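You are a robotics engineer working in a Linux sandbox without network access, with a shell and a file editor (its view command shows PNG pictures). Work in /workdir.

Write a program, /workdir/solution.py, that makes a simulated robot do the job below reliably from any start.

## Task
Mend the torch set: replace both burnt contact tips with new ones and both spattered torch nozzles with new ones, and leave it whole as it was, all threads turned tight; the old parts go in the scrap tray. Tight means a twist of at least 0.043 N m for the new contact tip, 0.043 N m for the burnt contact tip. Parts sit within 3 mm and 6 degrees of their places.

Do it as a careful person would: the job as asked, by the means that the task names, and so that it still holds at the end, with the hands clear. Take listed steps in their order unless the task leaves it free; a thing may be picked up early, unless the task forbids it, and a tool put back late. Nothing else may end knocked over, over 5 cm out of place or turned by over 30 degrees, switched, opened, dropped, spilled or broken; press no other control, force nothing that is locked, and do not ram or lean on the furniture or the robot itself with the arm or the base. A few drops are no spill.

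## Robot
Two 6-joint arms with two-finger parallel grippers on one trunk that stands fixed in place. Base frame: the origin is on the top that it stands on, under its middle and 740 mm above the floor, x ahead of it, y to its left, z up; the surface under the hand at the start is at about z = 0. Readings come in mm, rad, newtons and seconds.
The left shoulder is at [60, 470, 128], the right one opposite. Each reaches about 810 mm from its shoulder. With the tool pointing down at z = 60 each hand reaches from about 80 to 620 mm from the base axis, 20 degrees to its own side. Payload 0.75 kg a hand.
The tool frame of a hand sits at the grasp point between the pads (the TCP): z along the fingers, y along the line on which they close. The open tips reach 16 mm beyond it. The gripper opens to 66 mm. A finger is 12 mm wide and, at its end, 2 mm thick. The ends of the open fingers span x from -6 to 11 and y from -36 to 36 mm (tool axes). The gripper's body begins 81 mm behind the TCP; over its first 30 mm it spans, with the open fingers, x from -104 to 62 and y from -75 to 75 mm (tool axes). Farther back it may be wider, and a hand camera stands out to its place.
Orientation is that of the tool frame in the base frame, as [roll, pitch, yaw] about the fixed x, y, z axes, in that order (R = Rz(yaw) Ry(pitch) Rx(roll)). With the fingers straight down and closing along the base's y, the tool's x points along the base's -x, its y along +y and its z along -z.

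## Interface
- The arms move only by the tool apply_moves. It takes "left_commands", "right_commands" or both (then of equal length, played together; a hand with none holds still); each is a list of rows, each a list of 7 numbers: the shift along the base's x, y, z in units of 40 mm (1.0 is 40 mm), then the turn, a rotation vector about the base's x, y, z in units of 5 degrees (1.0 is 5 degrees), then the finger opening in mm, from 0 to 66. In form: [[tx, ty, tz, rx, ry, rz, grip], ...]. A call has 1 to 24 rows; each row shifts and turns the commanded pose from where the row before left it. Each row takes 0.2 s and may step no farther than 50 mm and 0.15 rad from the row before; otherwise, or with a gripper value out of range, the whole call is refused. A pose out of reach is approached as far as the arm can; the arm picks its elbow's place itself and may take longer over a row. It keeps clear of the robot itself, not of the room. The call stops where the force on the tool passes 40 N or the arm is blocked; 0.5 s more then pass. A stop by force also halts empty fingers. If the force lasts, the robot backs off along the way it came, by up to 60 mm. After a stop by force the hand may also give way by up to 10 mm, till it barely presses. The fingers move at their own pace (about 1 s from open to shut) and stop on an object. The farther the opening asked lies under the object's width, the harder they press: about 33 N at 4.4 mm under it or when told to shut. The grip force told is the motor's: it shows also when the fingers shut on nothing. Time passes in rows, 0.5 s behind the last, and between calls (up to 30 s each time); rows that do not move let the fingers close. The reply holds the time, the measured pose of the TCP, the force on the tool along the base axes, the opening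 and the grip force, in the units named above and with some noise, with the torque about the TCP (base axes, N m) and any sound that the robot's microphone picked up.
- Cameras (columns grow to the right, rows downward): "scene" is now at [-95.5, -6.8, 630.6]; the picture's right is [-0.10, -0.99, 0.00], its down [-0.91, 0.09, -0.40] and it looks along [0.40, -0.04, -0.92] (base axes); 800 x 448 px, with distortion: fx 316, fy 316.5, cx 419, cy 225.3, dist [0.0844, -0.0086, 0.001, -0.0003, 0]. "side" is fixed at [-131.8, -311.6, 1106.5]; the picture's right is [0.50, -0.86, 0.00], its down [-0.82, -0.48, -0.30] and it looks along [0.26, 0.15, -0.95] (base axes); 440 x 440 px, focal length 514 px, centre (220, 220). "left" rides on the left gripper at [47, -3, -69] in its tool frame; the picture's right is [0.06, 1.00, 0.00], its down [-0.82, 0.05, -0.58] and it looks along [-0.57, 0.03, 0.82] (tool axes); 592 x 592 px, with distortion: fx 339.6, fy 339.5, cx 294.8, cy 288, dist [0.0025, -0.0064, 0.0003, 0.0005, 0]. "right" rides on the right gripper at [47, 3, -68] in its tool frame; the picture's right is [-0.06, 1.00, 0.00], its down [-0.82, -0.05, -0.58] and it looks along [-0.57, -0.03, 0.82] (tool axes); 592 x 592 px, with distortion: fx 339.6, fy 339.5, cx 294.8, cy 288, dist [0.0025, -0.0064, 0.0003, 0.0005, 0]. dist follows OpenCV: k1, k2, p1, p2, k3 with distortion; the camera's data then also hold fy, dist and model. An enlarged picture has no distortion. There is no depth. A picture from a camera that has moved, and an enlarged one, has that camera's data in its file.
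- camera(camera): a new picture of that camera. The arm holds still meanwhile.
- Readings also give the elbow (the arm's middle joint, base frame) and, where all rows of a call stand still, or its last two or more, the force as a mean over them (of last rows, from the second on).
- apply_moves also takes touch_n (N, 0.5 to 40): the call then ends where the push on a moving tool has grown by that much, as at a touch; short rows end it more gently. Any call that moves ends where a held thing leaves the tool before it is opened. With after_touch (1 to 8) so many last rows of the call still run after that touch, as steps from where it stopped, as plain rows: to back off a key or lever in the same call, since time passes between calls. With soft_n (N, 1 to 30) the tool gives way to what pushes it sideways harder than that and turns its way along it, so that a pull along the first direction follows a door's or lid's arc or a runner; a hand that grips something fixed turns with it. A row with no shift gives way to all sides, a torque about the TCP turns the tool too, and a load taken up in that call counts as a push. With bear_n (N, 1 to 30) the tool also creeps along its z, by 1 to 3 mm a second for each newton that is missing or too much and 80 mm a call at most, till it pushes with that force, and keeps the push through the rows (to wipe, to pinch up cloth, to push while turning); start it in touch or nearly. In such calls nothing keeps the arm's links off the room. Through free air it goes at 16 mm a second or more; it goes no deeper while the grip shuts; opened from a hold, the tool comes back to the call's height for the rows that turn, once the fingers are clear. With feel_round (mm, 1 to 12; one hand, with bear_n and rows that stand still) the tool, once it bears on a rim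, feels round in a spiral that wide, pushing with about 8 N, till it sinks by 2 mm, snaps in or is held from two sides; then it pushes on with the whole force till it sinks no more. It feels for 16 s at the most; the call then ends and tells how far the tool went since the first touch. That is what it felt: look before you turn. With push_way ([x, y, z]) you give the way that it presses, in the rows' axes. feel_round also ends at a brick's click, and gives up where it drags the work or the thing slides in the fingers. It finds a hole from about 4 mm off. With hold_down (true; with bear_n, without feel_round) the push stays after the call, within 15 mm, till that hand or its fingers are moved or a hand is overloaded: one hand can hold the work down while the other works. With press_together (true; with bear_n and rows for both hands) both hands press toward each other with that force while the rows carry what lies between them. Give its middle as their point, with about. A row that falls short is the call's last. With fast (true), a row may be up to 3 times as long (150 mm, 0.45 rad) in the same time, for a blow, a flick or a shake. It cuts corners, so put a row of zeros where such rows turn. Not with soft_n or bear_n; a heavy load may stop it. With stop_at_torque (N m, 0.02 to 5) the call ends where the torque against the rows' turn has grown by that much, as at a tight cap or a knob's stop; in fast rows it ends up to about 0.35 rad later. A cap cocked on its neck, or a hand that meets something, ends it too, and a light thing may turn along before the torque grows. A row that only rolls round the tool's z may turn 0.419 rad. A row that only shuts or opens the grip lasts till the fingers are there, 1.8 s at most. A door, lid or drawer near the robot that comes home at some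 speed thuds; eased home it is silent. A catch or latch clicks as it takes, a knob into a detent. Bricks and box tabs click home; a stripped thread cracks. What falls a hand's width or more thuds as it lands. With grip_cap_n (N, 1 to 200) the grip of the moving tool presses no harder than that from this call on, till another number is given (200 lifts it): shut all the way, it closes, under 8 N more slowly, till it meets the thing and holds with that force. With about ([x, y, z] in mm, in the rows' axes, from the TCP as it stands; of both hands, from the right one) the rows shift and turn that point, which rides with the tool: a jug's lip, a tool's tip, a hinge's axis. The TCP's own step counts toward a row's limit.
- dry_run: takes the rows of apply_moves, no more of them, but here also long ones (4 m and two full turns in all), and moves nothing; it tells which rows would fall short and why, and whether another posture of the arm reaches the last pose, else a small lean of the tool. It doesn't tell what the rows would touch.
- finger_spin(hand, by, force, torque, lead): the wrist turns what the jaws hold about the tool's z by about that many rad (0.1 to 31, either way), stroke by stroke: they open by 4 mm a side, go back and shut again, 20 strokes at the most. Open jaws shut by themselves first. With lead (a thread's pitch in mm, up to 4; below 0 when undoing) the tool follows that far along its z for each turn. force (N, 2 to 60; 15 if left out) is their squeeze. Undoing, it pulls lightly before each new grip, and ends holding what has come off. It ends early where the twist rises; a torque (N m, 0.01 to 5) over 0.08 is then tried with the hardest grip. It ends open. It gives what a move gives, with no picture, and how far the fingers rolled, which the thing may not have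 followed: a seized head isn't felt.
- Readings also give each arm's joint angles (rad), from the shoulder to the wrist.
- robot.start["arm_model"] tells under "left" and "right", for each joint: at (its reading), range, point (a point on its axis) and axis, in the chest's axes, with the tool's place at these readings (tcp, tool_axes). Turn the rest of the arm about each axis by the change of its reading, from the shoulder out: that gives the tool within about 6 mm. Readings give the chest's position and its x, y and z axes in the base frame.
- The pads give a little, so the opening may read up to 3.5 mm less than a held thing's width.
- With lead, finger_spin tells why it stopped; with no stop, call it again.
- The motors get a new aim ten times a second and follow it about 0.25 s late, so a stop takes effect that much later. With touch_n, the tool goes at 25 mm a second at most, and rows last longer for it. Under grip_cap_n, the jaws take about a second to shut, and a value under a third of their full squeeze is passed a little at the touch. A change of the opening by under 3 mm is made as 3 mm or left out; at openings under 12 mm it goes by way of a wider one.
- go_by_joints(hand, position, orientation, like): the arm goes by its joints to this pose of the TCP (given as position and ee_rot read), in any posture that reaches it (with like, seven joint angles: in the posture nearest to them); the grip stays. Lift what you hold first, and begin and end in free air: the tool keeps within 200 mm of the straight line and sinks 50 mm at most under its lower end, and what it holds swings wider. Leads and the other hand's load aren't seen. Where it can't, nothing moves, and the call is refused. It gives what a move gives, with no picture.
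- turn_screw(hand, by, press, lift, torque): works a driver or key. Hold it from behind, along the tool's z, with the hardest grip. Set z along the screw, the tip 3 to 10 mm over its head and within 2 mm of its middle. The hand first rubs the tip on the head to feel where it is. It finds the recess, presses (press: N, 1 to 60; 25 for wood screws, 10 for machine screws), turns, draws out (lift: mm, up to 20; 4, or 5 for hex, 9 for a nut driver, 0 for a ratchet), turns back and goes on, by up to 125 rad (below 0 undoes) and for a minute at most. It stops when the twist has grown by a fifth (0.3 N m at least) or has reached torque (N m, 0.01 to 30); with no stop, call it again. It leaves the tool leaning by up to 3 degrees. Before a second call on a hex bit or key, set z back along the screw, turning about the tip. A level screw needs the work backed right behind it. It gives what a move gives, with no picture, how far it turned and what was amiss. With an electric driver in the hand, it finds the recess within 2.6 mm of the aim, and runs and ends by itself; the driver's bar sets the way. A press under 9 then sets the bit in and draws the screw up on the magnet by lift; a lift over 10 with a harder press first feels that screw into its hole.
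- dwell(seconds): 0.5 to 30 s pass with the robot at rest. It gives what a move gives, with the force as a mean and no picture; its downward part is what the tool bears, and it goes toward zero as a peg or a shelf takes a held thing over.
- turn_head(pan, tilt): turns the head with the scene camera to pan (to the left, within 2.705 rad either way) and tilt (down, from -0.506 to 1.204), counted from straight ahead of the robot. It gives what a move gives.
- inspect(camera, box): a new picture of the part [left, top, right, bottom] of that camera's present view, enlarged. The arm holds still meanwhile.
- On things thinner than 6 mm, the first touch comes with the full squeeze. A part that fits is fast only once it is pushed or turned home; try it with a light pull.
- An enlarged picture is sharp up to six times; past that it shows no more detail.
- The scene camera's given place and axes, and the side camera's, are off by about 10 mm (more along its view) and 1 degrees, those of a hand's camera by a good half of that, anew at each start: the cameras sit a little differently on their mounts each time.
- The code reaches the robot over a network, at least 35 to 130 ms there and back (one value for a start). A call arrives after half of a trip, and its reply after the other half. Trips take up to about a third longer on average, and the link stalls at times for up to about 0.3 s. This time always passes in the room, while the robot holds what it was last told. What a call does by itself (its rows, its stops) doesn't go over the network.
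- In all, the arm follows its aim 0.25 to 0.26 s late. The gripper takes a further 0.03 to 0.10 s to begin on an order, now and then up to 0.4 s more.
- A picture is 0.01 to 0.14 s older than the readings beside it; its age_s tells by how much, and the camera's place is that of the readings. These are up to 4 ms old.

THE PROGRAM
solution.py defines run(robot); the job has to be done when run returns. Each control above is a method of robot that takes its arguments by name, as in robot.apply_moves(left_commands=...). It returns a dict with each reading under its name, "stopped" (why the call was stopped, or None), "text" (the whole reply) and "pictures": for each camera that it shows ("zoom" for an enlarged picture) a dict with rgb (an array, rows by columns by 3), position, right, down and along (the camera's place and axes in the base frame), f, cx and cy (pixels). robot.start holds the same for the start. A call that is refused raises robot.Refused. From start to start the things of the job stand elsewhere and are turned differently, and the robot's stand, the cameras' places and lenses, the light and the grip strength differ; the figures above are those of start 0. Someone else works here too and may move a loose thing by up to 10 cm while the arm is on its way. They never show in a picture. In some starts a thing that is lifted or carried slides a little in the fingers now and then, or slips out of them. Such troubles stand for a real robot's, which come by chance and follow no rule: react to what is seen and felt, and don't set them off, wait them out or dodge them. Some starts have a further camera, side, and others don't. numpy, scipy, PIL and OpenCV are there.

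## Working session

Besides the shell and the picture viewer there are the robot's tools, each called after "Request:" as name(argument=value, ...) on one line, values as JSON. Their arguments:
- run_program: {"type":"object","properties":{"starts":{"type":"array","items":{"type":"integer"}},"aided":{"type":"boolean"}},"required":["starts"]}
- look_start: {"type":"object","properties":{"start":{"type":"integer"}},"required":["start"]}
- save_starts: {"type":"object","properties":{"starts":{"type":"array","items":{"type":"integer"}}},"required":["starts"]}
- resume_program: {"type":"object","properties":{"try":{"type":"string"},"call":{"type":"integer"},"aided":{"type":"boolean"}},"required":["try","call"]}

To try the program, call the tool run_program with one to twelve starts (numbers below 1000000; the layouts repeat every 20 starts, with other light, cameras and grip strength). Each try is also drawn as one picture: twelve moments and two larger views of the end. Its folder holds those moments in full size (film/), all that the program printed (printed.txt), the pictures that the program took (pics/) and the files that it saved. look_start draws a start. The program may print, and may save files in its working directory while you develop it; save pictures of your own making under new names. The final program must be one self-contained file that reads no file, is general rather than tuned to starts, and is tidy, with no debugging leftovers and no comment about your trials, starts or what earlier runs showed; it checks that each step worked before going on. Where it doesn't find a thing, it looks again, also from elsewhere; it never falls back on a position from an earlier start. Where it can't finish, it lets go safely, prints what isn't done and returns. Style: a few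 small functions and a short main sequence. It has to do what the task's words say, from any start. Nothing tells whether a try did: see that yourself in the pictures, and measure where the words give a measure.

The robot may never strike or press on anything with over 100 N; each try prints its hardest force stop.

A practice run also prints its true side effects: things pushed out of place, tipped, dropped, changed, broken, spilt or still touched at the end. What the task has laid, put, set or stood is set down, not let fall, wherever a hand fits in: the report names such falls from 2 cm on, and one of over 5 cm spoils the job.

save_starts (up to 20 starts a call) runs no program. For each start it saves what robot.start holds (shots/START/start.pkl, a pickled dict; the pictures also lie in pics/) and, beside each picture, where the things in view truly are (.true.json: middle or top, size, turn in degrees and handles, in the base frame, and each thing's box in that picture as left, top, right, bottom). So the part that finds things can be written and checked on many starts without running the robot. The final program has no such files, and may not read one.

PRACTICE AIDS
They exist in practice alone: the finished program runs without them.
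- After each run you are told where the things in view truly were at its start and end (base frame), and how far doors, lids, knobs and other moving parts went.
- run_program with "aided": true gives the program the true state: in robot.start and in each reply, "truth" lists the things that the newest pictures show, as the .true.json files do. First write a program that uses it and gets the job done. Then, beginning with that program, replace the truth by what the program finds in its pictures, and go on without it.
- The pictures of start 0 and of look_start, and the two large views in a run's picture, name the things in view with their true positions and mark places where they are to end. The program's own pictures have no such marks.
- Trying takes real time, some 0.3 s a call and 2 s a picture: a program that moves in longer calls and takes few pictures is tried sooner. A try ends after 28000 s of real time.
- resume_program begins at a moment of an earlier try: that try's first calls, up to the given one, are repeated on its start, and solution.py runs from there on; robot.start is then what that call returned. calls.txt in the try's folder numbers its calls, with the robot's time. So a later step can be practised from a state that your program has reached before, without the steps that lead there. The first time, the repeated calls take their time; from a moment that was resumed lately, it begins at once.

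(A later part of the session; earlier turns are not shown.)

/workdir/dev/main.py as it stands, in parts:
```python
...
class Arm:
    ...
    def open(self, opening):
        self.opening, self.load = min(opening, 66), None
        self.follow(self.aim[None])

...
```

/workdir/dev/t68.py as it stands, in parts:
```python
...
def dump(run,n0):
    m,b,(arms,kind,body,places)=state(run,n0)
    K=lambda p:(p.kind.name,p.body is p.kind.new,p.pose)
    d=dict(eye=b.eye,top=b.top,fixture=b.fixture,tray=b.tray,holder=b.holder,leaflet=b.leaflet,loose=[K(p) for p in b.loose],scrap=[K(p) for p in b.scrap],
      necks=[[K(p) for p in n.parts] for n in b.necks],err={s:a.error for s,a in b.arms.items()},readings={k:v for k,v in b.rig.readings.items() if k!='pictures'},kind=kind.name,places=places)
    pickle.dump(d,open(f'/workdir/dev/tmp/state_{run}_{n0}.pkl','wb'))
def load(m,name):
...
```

Request:
save_starts(starts=[420,421,422,423,424,425,426,427,428,429,430,431,432,433,434,435,436,437,438,439])

```text
shots/420: start.pkl, pics/000_scene.true.json, pics/000_right.true.json, pics/000_left.true.json, pics/000_side.true.json
shots/421: start.pkl, pics/000_scene.true.json, pics/000_right.true.json, pics/000_left.true.json, pics/000_side.true.json
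shots/422: start.pkl, pics/000_scene.true.json, pics/000_right.true.json, pics/000_left.true.json, pics/000_side.true.json
shots/423: start.pkl, pics/000_scene.true.json, pics/000_right.true.json, pics/000_left.true.json, pics/000_side.true.json
shots/424: start.pkl, pics/000_scene.true.json, pics/000_right.true.json, pics/000_left.true.json, pics/000_side.true.json
shots/425: start.pkl, pics/000_scene.true.json, pics/000_right.true.json, pics/000_left.true.json, pics/000_side.true.json
shots/426: start.pkl, pics/000_scene.true.json, pics/000_right.true.json, pics/000_left.true.json, pics/000_side.true.json
shots/427: start.pkl, pics/000_scene.true.json, pics/000_right.true.json, pics/000_left.true.json, pics/000_side.true.json
shots/428: start.pkl, pics/000_scene.true.json, pics/000_right.true.json, pics/000_left.true.json, pics/000_side.true.json
shots/429: start.pkl, pics/000_scene.true.json, pics/000_right.true.json, pics/000_left.true.json, pics/000_side.true.json
shots/430: start.pkl, pics/000_scene.true.json, pics/000_right.true.json, pics/000_left.true.json, pics/000_side.true.json
shots/431: start.pkl, pics/000_scene.true.json, pics/000_right.true.json, pics/000_left.true.json, pics/000_side.true.json
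shots/432: start.pkl, pics/000_scene.true.json, pics/000_right.true.json, pics/000_left.true.json, pics/000_side.true.json
shots/433: start.pkl, pics/000_scene.true.json, pics/000_right.true.json, pics/000_left.true.json, pics/000_side.true.json
shots/434: start.pkl, pics/000_scene.true.json, pics/000_right.true.json, pics/000_left.true.json, pics/000_side.true.json
shots/435: start.pkl, pics/000_scene.true.json, pics/000_right.true.json, pics/000_left.true.json, pics/000_side.true.json
shots/436: start.pkl, pics/000_scene.true.json, pics/000_right.true.json, pics/000_left.true.json, pics/000_side.true.json
shots/437: start.pkl, pics/000_scene.true.json, pics/000_right.true.json, pics/000_left.true.json, pics/000_side.true.json
shots/438: start.pkl, pics/000_scene.true.json, pics/000_right.true.json, pics/000_left.true.json, pics/000_side.true.json
shots/439: start.pkl, pics/000_scene.true.json, pics/000_right.true.json, pics/000_left.true.json, pics/000_side.true.json
```

Request:
save_starts(starts=[440,441,442,443,444,445,446,447,448,449,450,451,452,453,454,455,456,457,458,459])

```text
shots/440: start.pkl, pics/000_scene.true.json, pics/000_right.true.json, pics/000_left.true.json, pics/000_side.true.json
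shots/441: start.pkl, pics/000_scene.true.json, pics/000_right.true.json, pics/000_left.true.json, pics/000_side.true.json
shots/442: start.pkl, pics/000_scene.true.json, pics/000_right.true.json, pics/000_left.true.json, pics/000_side.true.json
shots/443: start.pkl, pics/000_scene.true.json, pics/000_right.true.json, pics/000_left.true.json, pics/000_side.true.json
shots/444: start.pkl, pics/000_scene.true.json, pics/000_right.true.json, pics/000_left.true.json, pics/000_side.true.json
shots/445: start.pkl, pics/000_scene.true.json, pics/000_right.true.json, pics/000_left.true.json, pics/000_side.true.json
shots/446: start.pkl, pics/000_scene.true.json, pics/000_right.true.json, pics/000_left.true.json, pics/000_side.true.json
shots/447: start.pkl, pics/000_scene.true.json, pics/000_right.true.json, pics/000_left.true.json, pics/000_side.true.json
shots/448: start.pkl, pics/000_scene.true.json, pics/000_right.true.json, pics/000_left.true.json, pics/000_side.true.json
shots/449: start.pkl, pics/000_scene.true.json, pics/000_right.true.json, pics/000_left.true.json, pics/000_side.true.json
shots/450: start.pkl, pics/000_scene.true.json, pics/000_right.true.json, pics/000_left.true.json, pics/000_side.true.json
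shots/451: start.pkl, pics/000_scene.true.json, pics/000_right.true.json, pics/000_left.true.json, pics/000_side.true.json
shots/452: start.pkl, pics/000_scene.true.json, pics/000_right.true.json, pics/000_left.true.json, pics/000_side.true.json
shots/453: start.pkl, pics/000_scene.true.json, pics/000_right.true.json, pics/000_left.true.json, pics/000_side.true.json
shots/454: start.pkl, pics/000_scene.true.json, pics/000_right.true.json, pics/000_left.true.json, pics/000_side.true.json
shots/455: start.pkl, pics/000_scene.true.json, pics/000_right.true.json, pics/000_left.true.json, pics/000_side.true.json
shots/456: start.pkl, pics/000_scene.true.json, pics/000_right.true.json, pics/000_left.true.json, pics/000_side.true.json
shots/457: start.pkl, pics/000_scene.true.json, pics/000_right.true.json, pics/000_left.true.json, pics/000_side.true.json
shots/458: start.pkl, pics/000_scene.true.json, pics/000_right.true.json, pics/000_left.true.json, pics/000_side.true.json
shots/459: start.pkl, pics/000_scene.true.json, pics/000_right.true.json, pics/000_left.true.json, pics/000_side.true.json
```

Request:
save_starts(starts=[460,461,462,463,464,465,466,467,468,469,470,471,472,473,474,475,476,477,478,479])

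```text
shots/460: start.pkl, pics/000_scene.true.json, pics/000_right.true.json, pics/000_left.true.json, pics/000_side.true.json
shots/461: start.pkl, pics/000_scene.true.json, pics/000_right.true.json, pics/000_left.true.json, pics/000_side.true.json
shots/462: start.pkl, pics/000_scene.true.json, pics/000_right.true.json, pics/000_left.true.json, pics/000_side.true.json
shots/463: start.pkl, pics/000_scene.true.json, pics/000_right.true.json, pics/000_left.true.json, pics/000_side.true.json
shots/464: start.pkl, pics/000_scene.true.json, pics/000_right.true.json, pics/000_left.true.json, pics/000_side.true.json
shots/465: start.pkl, pics/000_scene.true.json, pics/000_right.true.json, pics/000_left.true.json, pics/000_side.true.json
shots/466: start.pkl, pics/000_scene.true.json, pics/000_right.true.json, pics/000_left.true.json, pics/000_side.true.json
shots/467: start.pkl, pics/000_scene.true.json, pics/000_right.true.json, pics/000_left.true.json, pics/000_side.true.json
shots/468: start.pkl, pics/000_scene.true.json, pics/000_right.true.json, pics/000_left.true.json, pics/000_side.true.json
shots/469: start.pkl, pics/000_scene.true.json, pics/000_right.true.json, pics/000_left.true.json, pics/000_side.true.json
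shots/470: start.pkl, pics/000_scene.true.json, pics/000_right.true.json, pics/000_left.true.json, pics/000_side.true.json
shots/471: start.pkl, pics/000_scene.true.json, pics/000_right.true.json, pics/000_left.true.json, pics/000_side.true.json
shots/472: start.pkl, pics/000_scene.true.json, pics/000_right.true.json, pics/000_left.true.json, pics/000_side.true.json
shots/473: start.pkl, pics/000_scene.true.json, pics/000_right.true.json, pics/000_left.true.json, pics/000_side.true.json
shots/474: start.pkl, pics/000_scene.true.json, pics/000_right.true.json, pics/000_left.true.json, pics/000_side.true.json
shots/475: start.pkl, pics/000_scene.true.json, pics/000_right.true.json, pics/000_left.true.json, pics/000_side.true.json
shots/476: start.pkl, pics/000_scene.true.json, pics/000_right.true.json, pics/000_left.true.json, pics/000_side.true.json
shots/477: start.pkl, pics/000_scene.true.json, pics/000_right.true.json, pics/000_left.true.json, pics/000_side.true.json
shots/478: start.pkl, pics/000_scene.true.json, pics/000_right.true.json, pics/000_left.true.json, pics/000_side.true.json
shots/479: start.pkl, pics/000_scene.true.json, pics/000_right.true.json, pics/000_left.true.json, pics/000_side.true.json
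```

```bash
cd /workdir/dev; cat > t76.py <<'EOF'
import cv2,numpy as np,glob,pickle,os
out=pickle.load(open('tmp/casts.pkl','rb')) if os.path.exists('tmp/casts.pkl') else {}
for f in glob.glob('/workdir/runs/*/pics/000_scene.png')+glob.glob('/workdir/shots/*/pics/000_scene.png'):
    s=f.split('/')[3].split('start')[-1]
    for c in('scene','left','right','side'):
        if (s,c) in out: continue
        im=cv2.imread(f.replace('scene',c))
        if im is None: continue
        b,g,r=im.reshape(-1,3).mean(0); G=im[...,1].astype(np.float32)
        hp=G-cv2.GaussianBlur(G,(0,0),1); e1=np.hypot(*np.gradient(cv2.GaussianBlur(G,(0,0),.7))); e2=np.hypot(*np.gradient(cv2.GaussianBlur(G,(0,0),3)))
        out[s,c]=(f.replace('scene',c),np.log(r/g),np.log(b/g),g,np.median(abs(hp))*1.48,np.percentile(e1,99.7)/np.percentile(e2,99.7))
pickle.dump(out,open('tmp/casts.pkl','wb'))
np.set_printoptions(precision=2,suppress=True,linewidth=200)
for c in('scene','left','right','side'):
    ks=[k for k in out if k[1]==c]; A=np.array([out[k][1:] for k in ks]); print(c,len(ks))
    for j,nm in enumerate(('r/g','b/g','g','noise','sharp')):
        o=np.argsort(A[:,j]); print('  ',nm,np.percentile(A[:,j],[5,50,95]),' '.join(f'{ks[i][0]}:{A[i,j]:.2f}' for i in [*o[:3],*o[-4:]]))
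EOF
python3 t76.py
```

```text
scene 392
   r/g [-0.08 -0.03  0.01] 269:-0.14 6008:-0.13 114:-0.13 4035:0.06 293:0.07 4029:0.08 6036:0.36
   b/g [-0.15 -0.11 -0.07] 6036:-0.35 309:-0.18 440:-0.17 269:-0.04 248:-0.03 137:-0.03 208:-0.03
   g [ 81.69  94.69 111.33] 49:69.73 6036:72.32 100003:74.70 116:117.73 247:120.23 435:121.06 6017:124.03
   noise [0.74 1.17 2.03] 429:0.67 306:0.69 157:0.70 6009:2.25 419:2.25 4036:2.25 271:2.26
   sharp [2.76 3.11 3.5 ] 100012:2.65 407:2.65 5012:2.67 464:3.66 77016:3.67 463:3.71 269:3.76
left 392
   r/g [-0.13 -0.07  0.  ] 278:-0.25 455:-0.19 63:-0.19 233:0.04 451:0.04 241:0.05 291:0.06
   b/g [-0.17 -0.1  -0.05] 233:-0.23 231:-0.22 425:-0.21 24:-0.01 302:-0.01 63:0.01 118:0.01
   g [ 54.58  63.71 100.01] 468:46.89 61:49.35 13:50.39 70:115.19 273:116.80 223:120.83 23:127.71
   noise [0.57 0.95 1.84] 4024:0.52 438:0.53 12:0.53 474:1.95 6010:1.95 210:1.96 273:2.03
   sharp [1.82 2.26 2.86] 219:1.70 4025:1.70 100005:1.70 70:3.14 210:3.14 453:3.18 100018:3.21
right 392
   r/g [-0.12 -0.06 -0.01] 401:-0.22 207:-0.18 120:-0.17 196:0.01 274:0.01 10:0.01 90:0.02
   b/g [-0.14 -0.1  -0.05] 177:-0.20 90:-0.18 236:-0.18 4031:-0.03 248:-0.03 126:-0.02 256:-0.02
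   g [ 64.6   79.7  105.89] 10:50.31 257:55.41 100005:56.97 456:119.44 138:119.73 100018:121.38 273:133.15
   noise [0.6  1.04 1.81] 261:0.54 454:0.55 202:0.55 263:1.99 403:2.01 4033:2.03 413:2.05
   sharp [1.96 2.49 3.04] 135:1.62 79:1.70 462:1.75 100006:3.21 18:3.22 298:3.25 438:3.28
side 392
   r/g [-0.08 -0.04  0.01] 471:-0.13 5014:-0.12 203:-0.12 6010:0.04 215:0.05 102:0.06 465:0.10
   b/g [-0.13 -0.08 -0.04] 465:-0.17 276:-0.16 100000:-0.16 63:-0.02 214:-0.02 471:-0.02 256:0.00
   g [ 62.99  80.37 112.99] 407:54.89 100009:57.76 314:58.62 304:131.43 119:132.40 292:139.49 420:146.58
   noise [0.87 1.44 2.38] 111:0.76 100019:0.78 5059:0.80 473:2.51 123:2.54 36:2.60 296:2.75
   sharp [2.93 3.32 3.91] 77017:2.77 114:2.78 4037:2.83 319:4.19 139:4.24 6036:4.25 4039:4.39
```

```bash
cd /workdir/dev; cat > t77.py <<'EOF'
import cv2,numpy as np,pickle
out=pickle.load(open('tmp/casts.pkl','rb'))
np.set_printoptions(precision=3,suppress=True,linewidth=200)
def mat(rgb):
    r,g,b=np.moveaxis(cv2.GaussianBlur(rgb,(0,0),0.8),2,0); light=r+g+b+30; red,blue=(r-g)/light,(b-g)/light
    return (red<-0.012)&(blue<0.008)&(red+blue<-0.035)&(light>200)
for c in('scene','left','right'):
    rows=[];ks=[]
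    for k,v in out.items():
        if k[1]!=c: continue
        rgb=np.float32(cv2.imread(v[0])[::2,::2,::-1]); mean=rgb.mean((0,1)); g=np.exp([-.055,0,-.1])*mean[1]/mean
        M=mat(np.float32(rgb*g)); med=np.median(rgb[M],0) if M.any() else np.ones(3); med=rgb[M].mean(0) if M.any() else med
        rows.append([M.mean(),mat(rgb).mean(),np.log(med[0]/med[1]),np.log(med[2]/med[1]),v[1],v[2],med[1]]); ks.append(k[0])
    A=np.array(rows); print(c,'matshare',np.percentile(A[:,0],[0,1,50]),np.percentile(A[:,1],[0,1,50]),'matG',np.percentile(A[:,6],[0,5,50,95,100]))
    for nm,x in(('mat r',A[:,2]),('mat b',A[:,3]),('res r',A[:,2]-A[:,4]),('res b',A[:,3]-A[:,5])): print('  ',nm,np.percentile(x,[0,1,16,50,84,99,100]))
EOF
python3 t77.py
```

```text
scene matshare [0.192 0.197 0.28 ] [0.    0.181 0.279] matG [ 93.942 108.49  118.49  133.601 166.634]
   mat r [-0.255 -0.239 -0.178 -0.154 -0.128 -0.061  0.252]
   mat b [-0.347 -0.19  -0.155 -0.133 -0.108 -0.073 -0.059]
   res r [-0.142 -0.139 -0.128 -0.119 -0.109 -0.098 -0.082]
   res b [-0.048 -0.042 -0.032 -0.024 -0.015 -0.006 -0.002]
left matshare [0.209 0.214 0.27 ] [0.203 0.212 0.269] matG [ 90.009 101.229 120.08  145.358 179.717]
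   mat r [-0.281 -0.222 -0.17  -0.146 -0.119 -0.052 -0.043]
   mat b [-0.211 -0.193 -0.153 -0.128 -0.104 -0.061 -0.037]
   res r [-0.142 -0.135 -0.113 -0.071 -0.058 -0.049 -0.035]
   res b [-0.053 -0.049 -0.044 -0.036 -0.011  0.039  0.053]
right matshare [0.233 0.243 0.372] [0.214 0.224 0.371] matG [ 92.113 104.834 121.595 141.921 184.604]
   mat r [-0.247 -0.221 -0.172 -0.14  -0.117 -0.074 -0.047]
   mat b [-0.225 -0.185 -0.151 -0.127 -0.102 -0.069 -0.048]
   res r [-0.129 -0.123 -0.1   -0.076 -0.054 -0.038 -0.028]
   res b [-0.057 -0.048 -0.04  -0.032 -0.016 -0.002  0.002]
```

```bash
cd /workdir/dev; ls; cat build.sh; wc -l p*.py main.py
```

```text
__pycache__
ba.py
ba2.py
ba3.py
ba4.py
ba5.py
ba6.py
bak_v1
bak_v2
build.sh
draw.py
e.py
e1.py
ed1.py
edge.py
final_v1.py
final_v2.py
guard.py
guard_rows.pkl
harvest.py
inject.py
kin.py
lib.py
list.py
m.png
m0.png
m1.png
m2.png
m3.png
main.py
main_025.py
main_028.py
mont.py
o1.txt
o2.txt
old
p1_shapes.py
p2_see.py
p3_arms.py
p4_bench.py
p5_job.py
plot.py
rec.pkl
rec.py
see.py
show.py
summ.py
t1.py
t10.py
t11.py
t12.py
t13.py
t14.py
t15.py
t16.py
t17.py
t18.py
t19.py
t2.py
t20.py
t21.py
t22.py
t23.py
t24.py
t25.py
t26.py
t27.py
t28.py
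t29.py
t3.py
t30.py
t31.py
t32.py
t33.py
t34.py
t35.py
t36.py
t37.py
t38.py
t39.py
t4.py
t40.py
t41.py
t42.py
t43.py
t44.py
t45.py
t46.py
t47.py
t48.py
t49.py
t5.py
t50.py
t51.py
t52.py
t53.py
t54.py
t55.py
t56.py
t57.py
t58.py
t59.py
t6.py
t60.py
t61.py
t62.py
t63.py
t64.out
t64.py
t65.py
t66.py
t67.py
t68.py
t69.py
t7.py
t70.py
t71.py
t72.py
t73.py
t74.py
t75.py
t76.py
t77.py
t8.py
t9.py
tmp
vis.py
wrapper_solution.py
x14.py
cd /workdir/dev; cat p[1-9]_*.py > main.py
   195 p1_shapes.py
   241 p2_see.py
   288 p3_arms.py
   288 p4_bench.py
   415 p5_job.py
    13 plot.py
  1427 main.py
  2867 total
```

```bash
cd /workdir/dev; cat p1_shapes.py p2_see.py
```

```text
"""Mends the torch set.

The old nozzles are pulled off and the old contact tips unscrewed, and all go into the scrap tray.
Each new part is picked from the table, turned upright, lined up over its neck in the pictures of
the free hand and the head, and then screwed or pushed home from above.

Poses are 4 x 4 matrices in mm. The torch fixture is the reference for the cameras and the arms.
"""
from collections import namedtuple
from itertools import islice, product

import cv2
import numpy as np
from numpy.linalg import inv, norm
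from scipy.ndimage import gaussian_filter1d
from scipy.optimize import least_squares
from scipy.spatial.transform import Rotation


class Trouble(Exception):
    """A step did not work out."""


# ---------------------------------------------------------------- poses

def pose(p=(0, 0, 0), R=np.eye(3)):
    T = np.zeros(np.broadcast_shapes(np.shape(p)[:-1], np.shape(R)[:-2]) + (4, 4))
    T[..., :3, :3], T[..., :3, 3], T[..., 3, 3] = R, p, 1
    return T


def shift(x=0, y=0, z=0):
    return pose((x, y, z))


def twist(v):
    """The pose for a shift v[:3] and a rotation vector v[3:]."""
    v = np.asarray(v, float)
    R = Rotation.from_rotvec(v[..., 3:].reshape(-1, 3)).as_matrix()
    return pose(v[..., :3], R.reshape(v.shape[:-1] + (3, 3)))


def untwist(T):
    return np.r_[T[:3, 3], Rotation.from_matrix(T[:3, :3]).as_rotvec()]


def turn(axis, radians):
    return twist(np.multiply.outer(radians, np.eye(6)[3 + 'xyz'.index(axis)]))


def turned(axis, degrees):
    return turn(axis, np.radians(degrees))


def moved(T, points):
    return points @ np.swapaxes(T[..., :3, :3], -1, -2) + T[..., None, :3, 3]


def line(start, end, count):
    """count poses on the straight way from start to end, start left out."""
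    return start @ twist(np.outer(np.arange(1, count + 1) / count, untwist(inv(start) @ end)))


def apart(a, b):
    return norm(a[..., :3, 3] - b[..., :3, 3], axis=-1)


def angle(a, b):
    cosine = ((a[..., :3, :3] * b[..., :3, :3]).sum((-1, -2)) - 1) / 2
    return np.arccos(np.clip(cosine, -1, 1))


def along(T):
    """The pose with T's place and z axis whose x axis is level."""
    x, y, z = T[:3, 2]
    return pose(T[:3, 3]) @ turn('z', np.arctan2(x, -y)) @ turn('x', np.arccos(np.clip(z, -1, 1)))


def upright(T):
    return abs(T[2, 2]) > 0.8


def squared(T):
    """A loose part's pose with its x axis level: quite upright, upside down or flat if it nearly is."""
    if upright(T):
        return pose(T[:3, 3]) @ turned('x', 0 if T[2, 2] > 0 else 180)
    return along(T) @ turn('x', np.arcsin(T[2, 2]) if abs(T[2, 2]) < 0.12 else 0)


def aimed(azimuth, pitch):
    """A tool that points to azimuth, pitch degrees below level, with its camera on top."""
    return turned('z', azimuth) @ turned('y', 90 + pitch) @ turned('z', 180)


# ---------------------------------------------------------------- shapes
# A body, for finding a thing in pictures, is a list of (convex point cloud, tint).
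# A solid, for keeping clear of it, is a rounded box: (pose, half sizes, radius).

TEAL, DARK, BURNT, BRASS, COPPER, YELLOW, WHITE, GREEN, OTHER = range(1, 10)


def lathe(*profile):
    a = np.linspace(0, 2 * np.pi, 48, endpoint=False)
    return np.vstack([np.c_[r * np.cos(a), r * np.sin(a), 0 * a + z] for r, z in profile])


def cuboid(low, high, step=16):
    axes = [np.linspace(a, b, int((b - a) / step) + 2) for a, b in zip(low, high)]
    grid = np.stack(np.meshgrid(*axes), -1).reshape(-1, 3)
    return grid[(np.isclose(grid, low) | np.isclose(grid, high)).any(1)]


def placed(T, body):
    return [(moved(T, cloud), tint) for cloud, tint in body]


def block(T, low, high):
    return T @ pose(np.add(low, high) / 2), np.subtract(high, low) / 2, 0


def rod(start, end, radius):
    way = np.subtract(end, start)
    T = along(pose(np.add(start, end) / 2, np.outer(way / norm(way), (0, 0, 1))))
    return T, np.array([0, 0, norm(way) / 2]), radius


def rods(T, table):
    return [rod(*moved(T, np.array(ends)), radius) for *ends, radius in table]


def distance(solid, points):
    T, half, radius = solid
    d = abs((points - T[:3, 3]) @ T[:3, :3]) - half
    return norm(np.maximum(d, 0), axis=-1) + np.minimum(d.max(-1), 0) - radius


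def clearance(solids, points, margins=0):
    """How far each set of points, less their margins, stays from the solids."""
    return np.min([(distance(solid, points) - margins).min(-1) for solid in solids], 0)


def finger(opening, *sections):
    """Points on both fingers from sections (z, lowest x, highest x, inner y, outer y)."""
    return [np.array([(x, side * (opening / 2 + y), z) for z, *ends in sections
                      for x in np.linspace(*ends[:2], 3) for y in ends[2:]]) for side in (-1, 1)]


FINGER_END = (16.3, -1.4, 8.6, -0.1, 1.6)
FINGER_MIDDLE = (-30, -18.2, 17.7, 4.65, 22.2)
FINGER_ROOT = (-55, -27, 30, 5, 30)
FINGER_SECTIONS = [*np.linspace(FINGER_END, FINGER_MIDDLE, 12), *np.linspace(FINGER_MIDDLE, FINGER_ROOT, 4)]
HAND_BLOCKS = [((-27, -75, -110), (30, 75, -81)), ((30, -12, -102), (64, 12, -70)),
               ((-112, -23, -148), (-27, 23, -100)), ((-35, -35, -215), (35, 35, -110))]
HAND_POINTS = np.vstack([cuboid(*corners) for corners in HAND_BLOCKS])

# A part's pose is at its middle with z toward the nose. On a neck, its middle is at the height `entry` as it
# starts to go on, at `seat` where the fit gets close, at `loose` when it rests there, and at `home` when it is fast.
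# To pick it up, the fingertips pass its axis by `depth`, at one of the `offsets` along it and leaning about it
# by one of the `rolls`; standing, it is taken at `waist`. `new` and `old` are its bodies.
Kind = namedtuple('Kind', 'name length radius entry seat loose home depth offsets rolls waist new old')
Part = namedtuple('Part', 'kind body pose')
STUB = lathe((2.9, -16), (3.85, -13.8), (3.85, -8))
BARREL = lathe((5, -8), (5, 10), (3, 16))
SKIRT = lathe((12, -30), (12.5, -29.5), (12.5, -8))
MUZZLE = lathe((12.5, -8), (12.5, 13.7), (10.05, 30))
TIP = Kind('contact tip', 32, 5, 157, 157, 153, 149, 4.4, (3,), (0, -10, 10), 3,
           [(STUB, COPPER), (BARREL, COPPER)], [(STUB, COPPER), (BARREL, BURNT)])
NOZZLE = Kind('nozzle', 60, 12.5, 195, 153, 147, 135, 9.5, (0, -18, 9), (0, -20, 20), -6,
              [(np.vstack([SKIRT, MUZZLE]), COPPER)], [(SKIRT, COPPER), (MUZZLE, BURNT)])

TABLE = ((-2000, -2000, -100), (2000, 2000, 0))
WALL = ((10, -2000, 0), (100, 2000, 2000))
PLATE = ((-39, -128.8, 0), (48.7, 128.8, 11))
CLAMP = ((2.5, -19.4, 11), (47.3, 19.4, 39.5))
NECK = [(lathe((11.5, 94.3), (11.5, 105)), DARK), (lathe((8.85, 105), (8.85, 121.8), (7.9, 122.8)), BRASS),
        (lathe((6.7, 122.8), (6.7, 140.5), (6.2, 141)), BRASS)]
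NECK_RODS = [((25, 0, 40), (0, 0, 85), 13), ((0, 0, 85), (0, 0, 112), 11.5), ((0, 0, 112), (0, 0, 136), 7)]
TRAY = ((-95, -95, 0), (95, 95, 30))
TRAY_FLOOR = ((-95, -95, 0), (95, 95, 4))
HOLDER = ((-60, -50, 0), (60, 50, 14))
HOLDER_PEGS = [((x, -20, 0), (x, -20, 25), 9) for x in (-30, 30)]
ROBOT_SOLIDS = [rod((0, 0, -20), (0, 0, 28), 50), rod((-5, 0, 60), (-170, 0, 640), 30),
                *(rod((60, y, 0), (60, y, 110), 68) for y in (-470, 470)),
                *(rod((60, y, -90), (60, y, -80), 130) for y in (-470, 470))]


def part_solid(part, spare=0):
    return part.pose, np.array([0, 0, part.kind.length / 2 - part.kind.radius / 2]), part.kind.radius + spare


def part_points(part, spare=0):
    radius, end = part.kind.radius + spare, part.kind.length / 2 + spare
    return moved(part.pose, lathe(*((radius, z) for z in np.linspace(-end, end, 5)))[::6])


# ---------------------------------------------------------------- seeing

def stated_pose(picture):
    axes = np.c_[picture['right'], picture['down'], picture['along']]
    return pose(picture['position'], Rotation.from_matrix(axes).as_matrix())


def tint_maps(rgb):
    """For each tint, how much each pixel belongs to it (0 to 1). The green mat sets the white balance."""
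    r, g, b = np.moveaxis(cv2.GaussianBlur(rgb, (0, 0), 0.8), 2, 0)
    light = r + g + b + 30
    red, blue = (r - g) / light, (b - g) / light
    mat = (red < -0.012) & (blue < 0.008) & (red + blue < -0.035) & (light > 200)
    if mat.mean() > 0.1:
        red, blue = red - np.median(red[mat]) - 0.045, blue - np.median(blue[mat]) - 0.04
    scores = {TEAL: np.minimum(blue - red - 0.032, light / 2000 - 0.04) / 0.025,
              DARK: np.log(215 / light) / 0.4,
              BURNT: np.minimum(np.log(240 / light) / 0.4, (red + 0.012) / 0.015),
              BRASS: (red - blue - 0.065) / 0.035,
              COPPER: np.minimum(red - 0.05, red + blue + 0.04) / 0.02,
              YELLOW: np.minimum(-blue - 0.1, -red - blue - 0.045) / 0.02,
              WHITE: np.minimum(red + 0.025, light / 5000 - 0.075) / 0.012,
              GREEN: np.minimum(-0.015 - np.maximum(red, blue), light / 5000 - 0.03) / 0.01}
    return {tint: 0.5 + 0.5 * np.tanh(score) for tint, score in scores.items()}


def sample(image, uv):
    uv = np.clip(uv, -1e4, 1e4).astype(np.float32)
    return cv2.remap(image, uv[..., 0], uv[..., 1], cv2.INTER_LINEAR)


class View:
    """An undistorted picture from the camera pose T. cover holds convex clouds that hide what is behind them."""

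    def __init__(self, picture, T, cover=()):
        self.T, self.cover = T, list(cover)
        self.f = np.array([picture['f'], picture.get('fy', picture['f'])])
        self.centre = np.array([picture['cx'], picture['cy']])
        self.rgb = np.asarray(picture['rgb'], np.float32)
        if 'dist' in picture:
            lens = np.vstack([np.c_[np.diag(self.f), self.centre], (0, 0, 1)])
            self.rgb = cv2.undistort(self.rgb, lens, np.array(picture['dist'], float))
        self.tints = tint_maps(self.rgb)

    def project(self, points):
        q = (points - self.T[:3, 3]) @ self.T[:3, :3]
        return q[..., :2] / np.maximum(q[..., 2:], 1) * self.f + self.centre

    def depth(self, points):
        return (points - self.T[:3, 3]) @ self.T[:3, 2]

    def on_table(self, uv):
        way = np.c_[(uv - self.centre) / self.f, np.ones(len(uv))] @ self.T[:3, :3].T
        return self.T[:3, 3] - way * self.T[2, 3] / np.minimum(way[:, 2:], -0.05)

    def before(self, body):
        """The cover, cut off at the plane that holds the body's long axis and faces the camera."""
        if not body:
            return self.cover
        points = np.vstack([cloud for cloud, _ in body])
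        centre, axis = points.mean(0), np.linalg.eigh(np.cov(points.T))[1][:, -1]
        facing = np.cross(axis, np.cross(self.T[:3, 3] - centre, axis))
        return [cloud[(cloud - centre) @ facing > 0] for cloud in self.cover]

    def paint(self, body):
        """A picture of the body's tints and the cover, and the corners of each piece's outline."""
        label, rims = np.zeros(self.rgb.shape[:2], np.uint8), []
        for cloud, tint in body + [(cloud, OTHER) for cloud in self.before(body)]:
            cloud = cloud[self.depth(cloud) > 8]
            if len(cloud) > 2:
                rim = cloud[cv2.convexHull(self.project(cloud).astype(np.float32), returnPoints=False)[:, 0]]
                cv2.fillConvexPoly(label, np.int32(self.project(rim) * 16), tint, shift=4)
                rims.append((rim, tint))
        return label, rims


def outline(view, body, T, spacing=4):
    """Points (in the body's frame) on the visible outline of a body at T, their picture normals and tints."""
    label, rims = view.paint(placed(T, body))
    found = [np.zeros((0, 6))]
    for rim, tint in rims:
        if tint != OTHER:
            ahead = np.roll(rim, -1, 0)
            edge = view.project(ahead) - view.project(rim)
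            length = norm(edge, axis=1)
            end = np.cumsum(length)
            walked = np.arange(spacing / 2, end[-1], spacing)
            k = np.searchsorted(end, walked)
            back = ((end[k] - walked) / length[k])[:, None]
            normals = edge[k, ::-1] * (1, -1) / length[k, None]
            found.append(np.c_[rim[k] * back + ahead[k] * (1 - back), normals, 0 * k + tint])
    found = np.vstack(found)
    uv = view.project(found[:, :3])
    shown = ((uv > 6) & (uv < np.array(label.shape[::-1]) - 7)).all(1)
    found, uv = found[shown], uv[shown]
    inner, outer = (label[tuple(np.int32(uv + d * found[:, 3:5] + 0.5).T[::-1])] for d in (-2.5, 2.5))
    found = found[(inner == found[:, 5]) & (outer != inner) & (outer != OTHER)]
    return moved(inv(T), found[:, :3]), found[:, 3:5], found[:, 5].astype(int)


def tint_at(maps, uv, tints):
    values = np.zeros(uv.shape[:2], np.float32)
    for tint in np.unique(tints):
        values[tints == tint] = sample(maps[tint], uv[tints == tint])
    return values


def search(view, body, T, sigma):
    """A coarse twist of T that lays the body's outline on the picture, by sampling ever more narrowly."""
    rng, mean, spread = np.random.default_rng(0), np.zeros(6), 1.5 * np.diag(sigma) ** 2
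    for _ in range(7):
        points, normals, tints = outline(view, body, T @ twist(mean), 7)
        if len(points) < 8:
            break
        trials = rng.multivariate_normal(mean, spread, 500)
        uv = np.swapaxes(view.project(moved(T @ twist(trials), points)), 0, 1)
        blur = float(np.clip(0.35 * np.median(uv.std(1)), 1.5, 12))
        soft = {tint: cv2.GaussianBlur(view.tints[tint], (0, 0), blur) for tint in np.unique(tints)}
        step = normals[:, None] * blur
        score = (tint_at(soft, uv - step, tints) - tint_at(soft, uv + step, tints)).mean(0)
        best = trials[np.argsort(0.002 * ((trials / sigma) ** 2).sum(1) - score)[:20]]
        mean, spread = best.mean(0), 0.85 * np.cov(best.T) + 0.15 * spread
    return mean


def edges(view, uv, normals, tints, reach):
    """How many pixels along each normal the tint ends, and how clearly (0 to 1)."""
    t = np.arange(-reach - 4, reach + 4.1, 0.5)
    lines = uv[:, None] + t[:, None] * normals[:, None]
    drop = -9 * gaussian_filter1d(tint_at(view.tints, lines, tints), 3, axis=1, order=1)
    k = (drop * np.exp(-0.5 * (t / reach) ** 2))[:, 8:-8].argmax(1) + 8
    contrast = norm(gaussian_filter1d(sample(view.rgb, lines), 2, axis=1, order=1), axis=2)
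    weight = contrast ** 3 * np.exp(-0.5 * ((t - t[k, None]) / 2) ** 2) + 1e-9
    return weight @ t / weight.sum(1), np.clip(2 * drop[np.arange(len(k)), k] - 0.3, 0, 1)


def fit(views, body, T, sigma, coarse=True):
    """The pose near T (sigma: mm and degrees, in T's axes) at which the body's outline fits the views,
    and the share of the outline that was found there."""
    sigma = np.r_[sigma[:3], np.radians(sigma[3:])] + 1e-4
    v = search(views[0], body, T, sigma) if coarse else np.zeros(6)
    for reach in (14, 10, 7, 5, 3, 3):
        rows = [np.zeros((0, 8))]
        for view in views:
            points, normals, tints = outline(view, body, T @ twist(v))
            if len(points):
                uv = view.project(moved(T @ twist(v + np.vstack([np.zeros(6), np.diag(sigma) / 100])), points))
                slopes = 100 * ((uv[1:] - uv[0]) * normals).sum(2).T
                rows.append(np.column_stack([slopes, *edges(view, uv[0], normals, tints, reach)]))
        rows = np.vstack(rows)
        if len(rows) < 20:
            return T, 0
        slopes, miss, strength, step = rows[:, :6], rows[:, 6], rows[:, 7], np.zeros(6)
        for scale in reach * np.array([1, 0.6, 0.4, 0.3, 0.3]):
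            weighted = slopes.T * strength / (scale + (miss - slopes @ step) ** 2 / scale) ** 2
            step = np.linalg.solve(weighted @ slopes + np.eye(6), weighted @ miss - v / sigma)
        v = v + step * sigma
    return T @ twist(v), np.mean((strength > 0.3) & (abs(miss - slopes @ step) < 1.5))


def clearest(fits):
    return max(fits, key=lambda found: found[1])


def ripple(view, T):
    """The logarithm of how much more a tip at T is rippled where its thread should be than at its nose."""
    x, y, _ = (inv(T) @ view.T)[:3, 3]
    strips = np.stack(np.meshgrid(3.5, (-2, 0, 2), np.r_[-14:-6.5:50j, 6.5:14:50j]), -1).reshape(6, 50, 3)
    light = np.log(sample(view.rgb, view.project(moved(T @ turn('z', np.arctan2(y, x)), strips))).sum(-1) + 30)
    thread, nose = abs(gaussian_filter1d(light, 1.5, order=2)).reshape(3, 2, 50).mean((0, 2)) + 1e-6
    return np.log(thread / nose)


def fit_loose(view, part):
    """The pose of a lying or standing part near the given one, either way round, and its share."""
    sigma = (5, 5, 2, 2, 2, 0) if upright(part.pose) else (5, 2.5, 6, 5, 8, 0)
    fits = [fit([view], part.body, part.pose @ turned('y', degrees), sigma) for degrees in (0, 180)]
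    scores = [share + (0.05 * ripple(view, T) if part.kind is TIP else 0) for T, share in fits]
    T, share = fits[int(scores[1] > scores[0] + 0.02)]
    return squared(T), share


def coverage(view, body, T):
    """How much of the visible area of a body at T shows the body's tints."""
    label = view.paint(placed(T, body))[0]
    return sum(view.tints[tint][label == tint].sum() for tint in {tint for _, tint in body}) / max(
        np.count_nonzero((label > 0) & (label != OTHER)), 1)


def regions(view, tint):
    """The connected regions of a tint as arrays of pixels (column, row), the largest first."""
    _, label, stats, _ = cv2.connectedComponentsWithStats(np.uint8(view.tints[tint] > 0.5))
    areas = stats[:, cv2.CC_STAT_AREA]
    return [np.argwhere(label == k)[:, ::-1].astype(np.int32) for k in np.argsort(-areas) if k and areas[k] > 300]


def find_top(view):
    """The lowest and the highest x and y of the green table top."""
    for pixels in regions(view, GREEN):
        ends = np.percentile(view.on_table(pixels)[:, :2], (0.1, 99.9), axis=0)
        return ends.clip([(-200, -750), (560, 540)], [(-60, -540), (750, 750)])
    raise Trouble('the table is not in sight')


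def patches(view, top, tint, size, height, least):
    """Level poses (x lengthwise) of rectangles of one tint at a height over the table top, the clearest first."""
    cell = max(1.5, size[1] / 20)
    grid = np.stack(np.meshgrid(*(np.arange(low - 90, high + 90, cell) for low, high in top.T), [height]), -1)[:, :, 0]
    plan = sample(view.tints[tint] * (view.paint([])[0] == 0), view.project(grid))
    _, label, stats, _ = cv2.connectedComponentsWithStats(np.uint8(plan > 0.5))
    plan[(label > 0) & (stats[label, cv2.CC_STAT_AREA] * cell ** 2 > max(4 * np.prod(size), 8000))] = 0
    plan[((grid[..., :2] < top[0]) | (grid[..., :2] > top[1])).any(-1)] = 0
    half, border = np.array(size) / 2, max(4, size[1] / 6)
    span = np.arange(-(count := int((norm(half) + border) / cell)), count + 1) * cell
    offsets = np.stack(np.meshgrid(span, span), -1)
    headings, scores = range(0, 180, 10), []
    for heading in headings:
        beyond = (abs(offsets @ turned('z', heading)[:2, :2]) - half).max(-1)
        inside, around = beyond < 0, (beyond >= 0) & (beyond < border)
        scores.append(cv2.filter2D(plan, -1, np.float32(inside / inside.sum() - 0.8 * around / around.sum())))
    best, which = np.max(scores, 0), np.argmax(scores, 0)
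    while best.max() > least:
        peak = np.unravel_index(best.argmax(), best.shape)
        T = pose(grid[peak]) @ turned('z', headings[which[peak]])
        yield T
        best[(abs((grid - grid[peak]) @ T[:3, :2]) < 1.7 * half).all(-1)] = 0


def find_leaflet(view):
    """The pose of the leaflet's foot (x away from the robot) and the half width that it may span, or None."""
    feet = []
    for pixels in regions(view, WHITE):
        rim = view.on_table(cv2.convexHull(pixels)[:, 0])
        rim = cv2.approxPolyDP(rim[:, :2].astype(np.float32), 8, True)[:, 0]
        for a, b in zip(rim, np.roll(rim, -1, 0)):
            middle, (dx, dy) = (a + b) / 2, (b - a) * np.sign(b[1] - a[1])
            if abs(dy) > 200 and abs(dx) < dy and 150 < middle[0] < 600 and abs(middle[1]) < 450:
                feet.append((shift(*middle) @ turn('z', np.arctan2(-dx, dy)), max(215, 425 - norm(b - a) / 2)))
    return min(feet, key=lambda foot: foot[0][0, 3], default=None)
```

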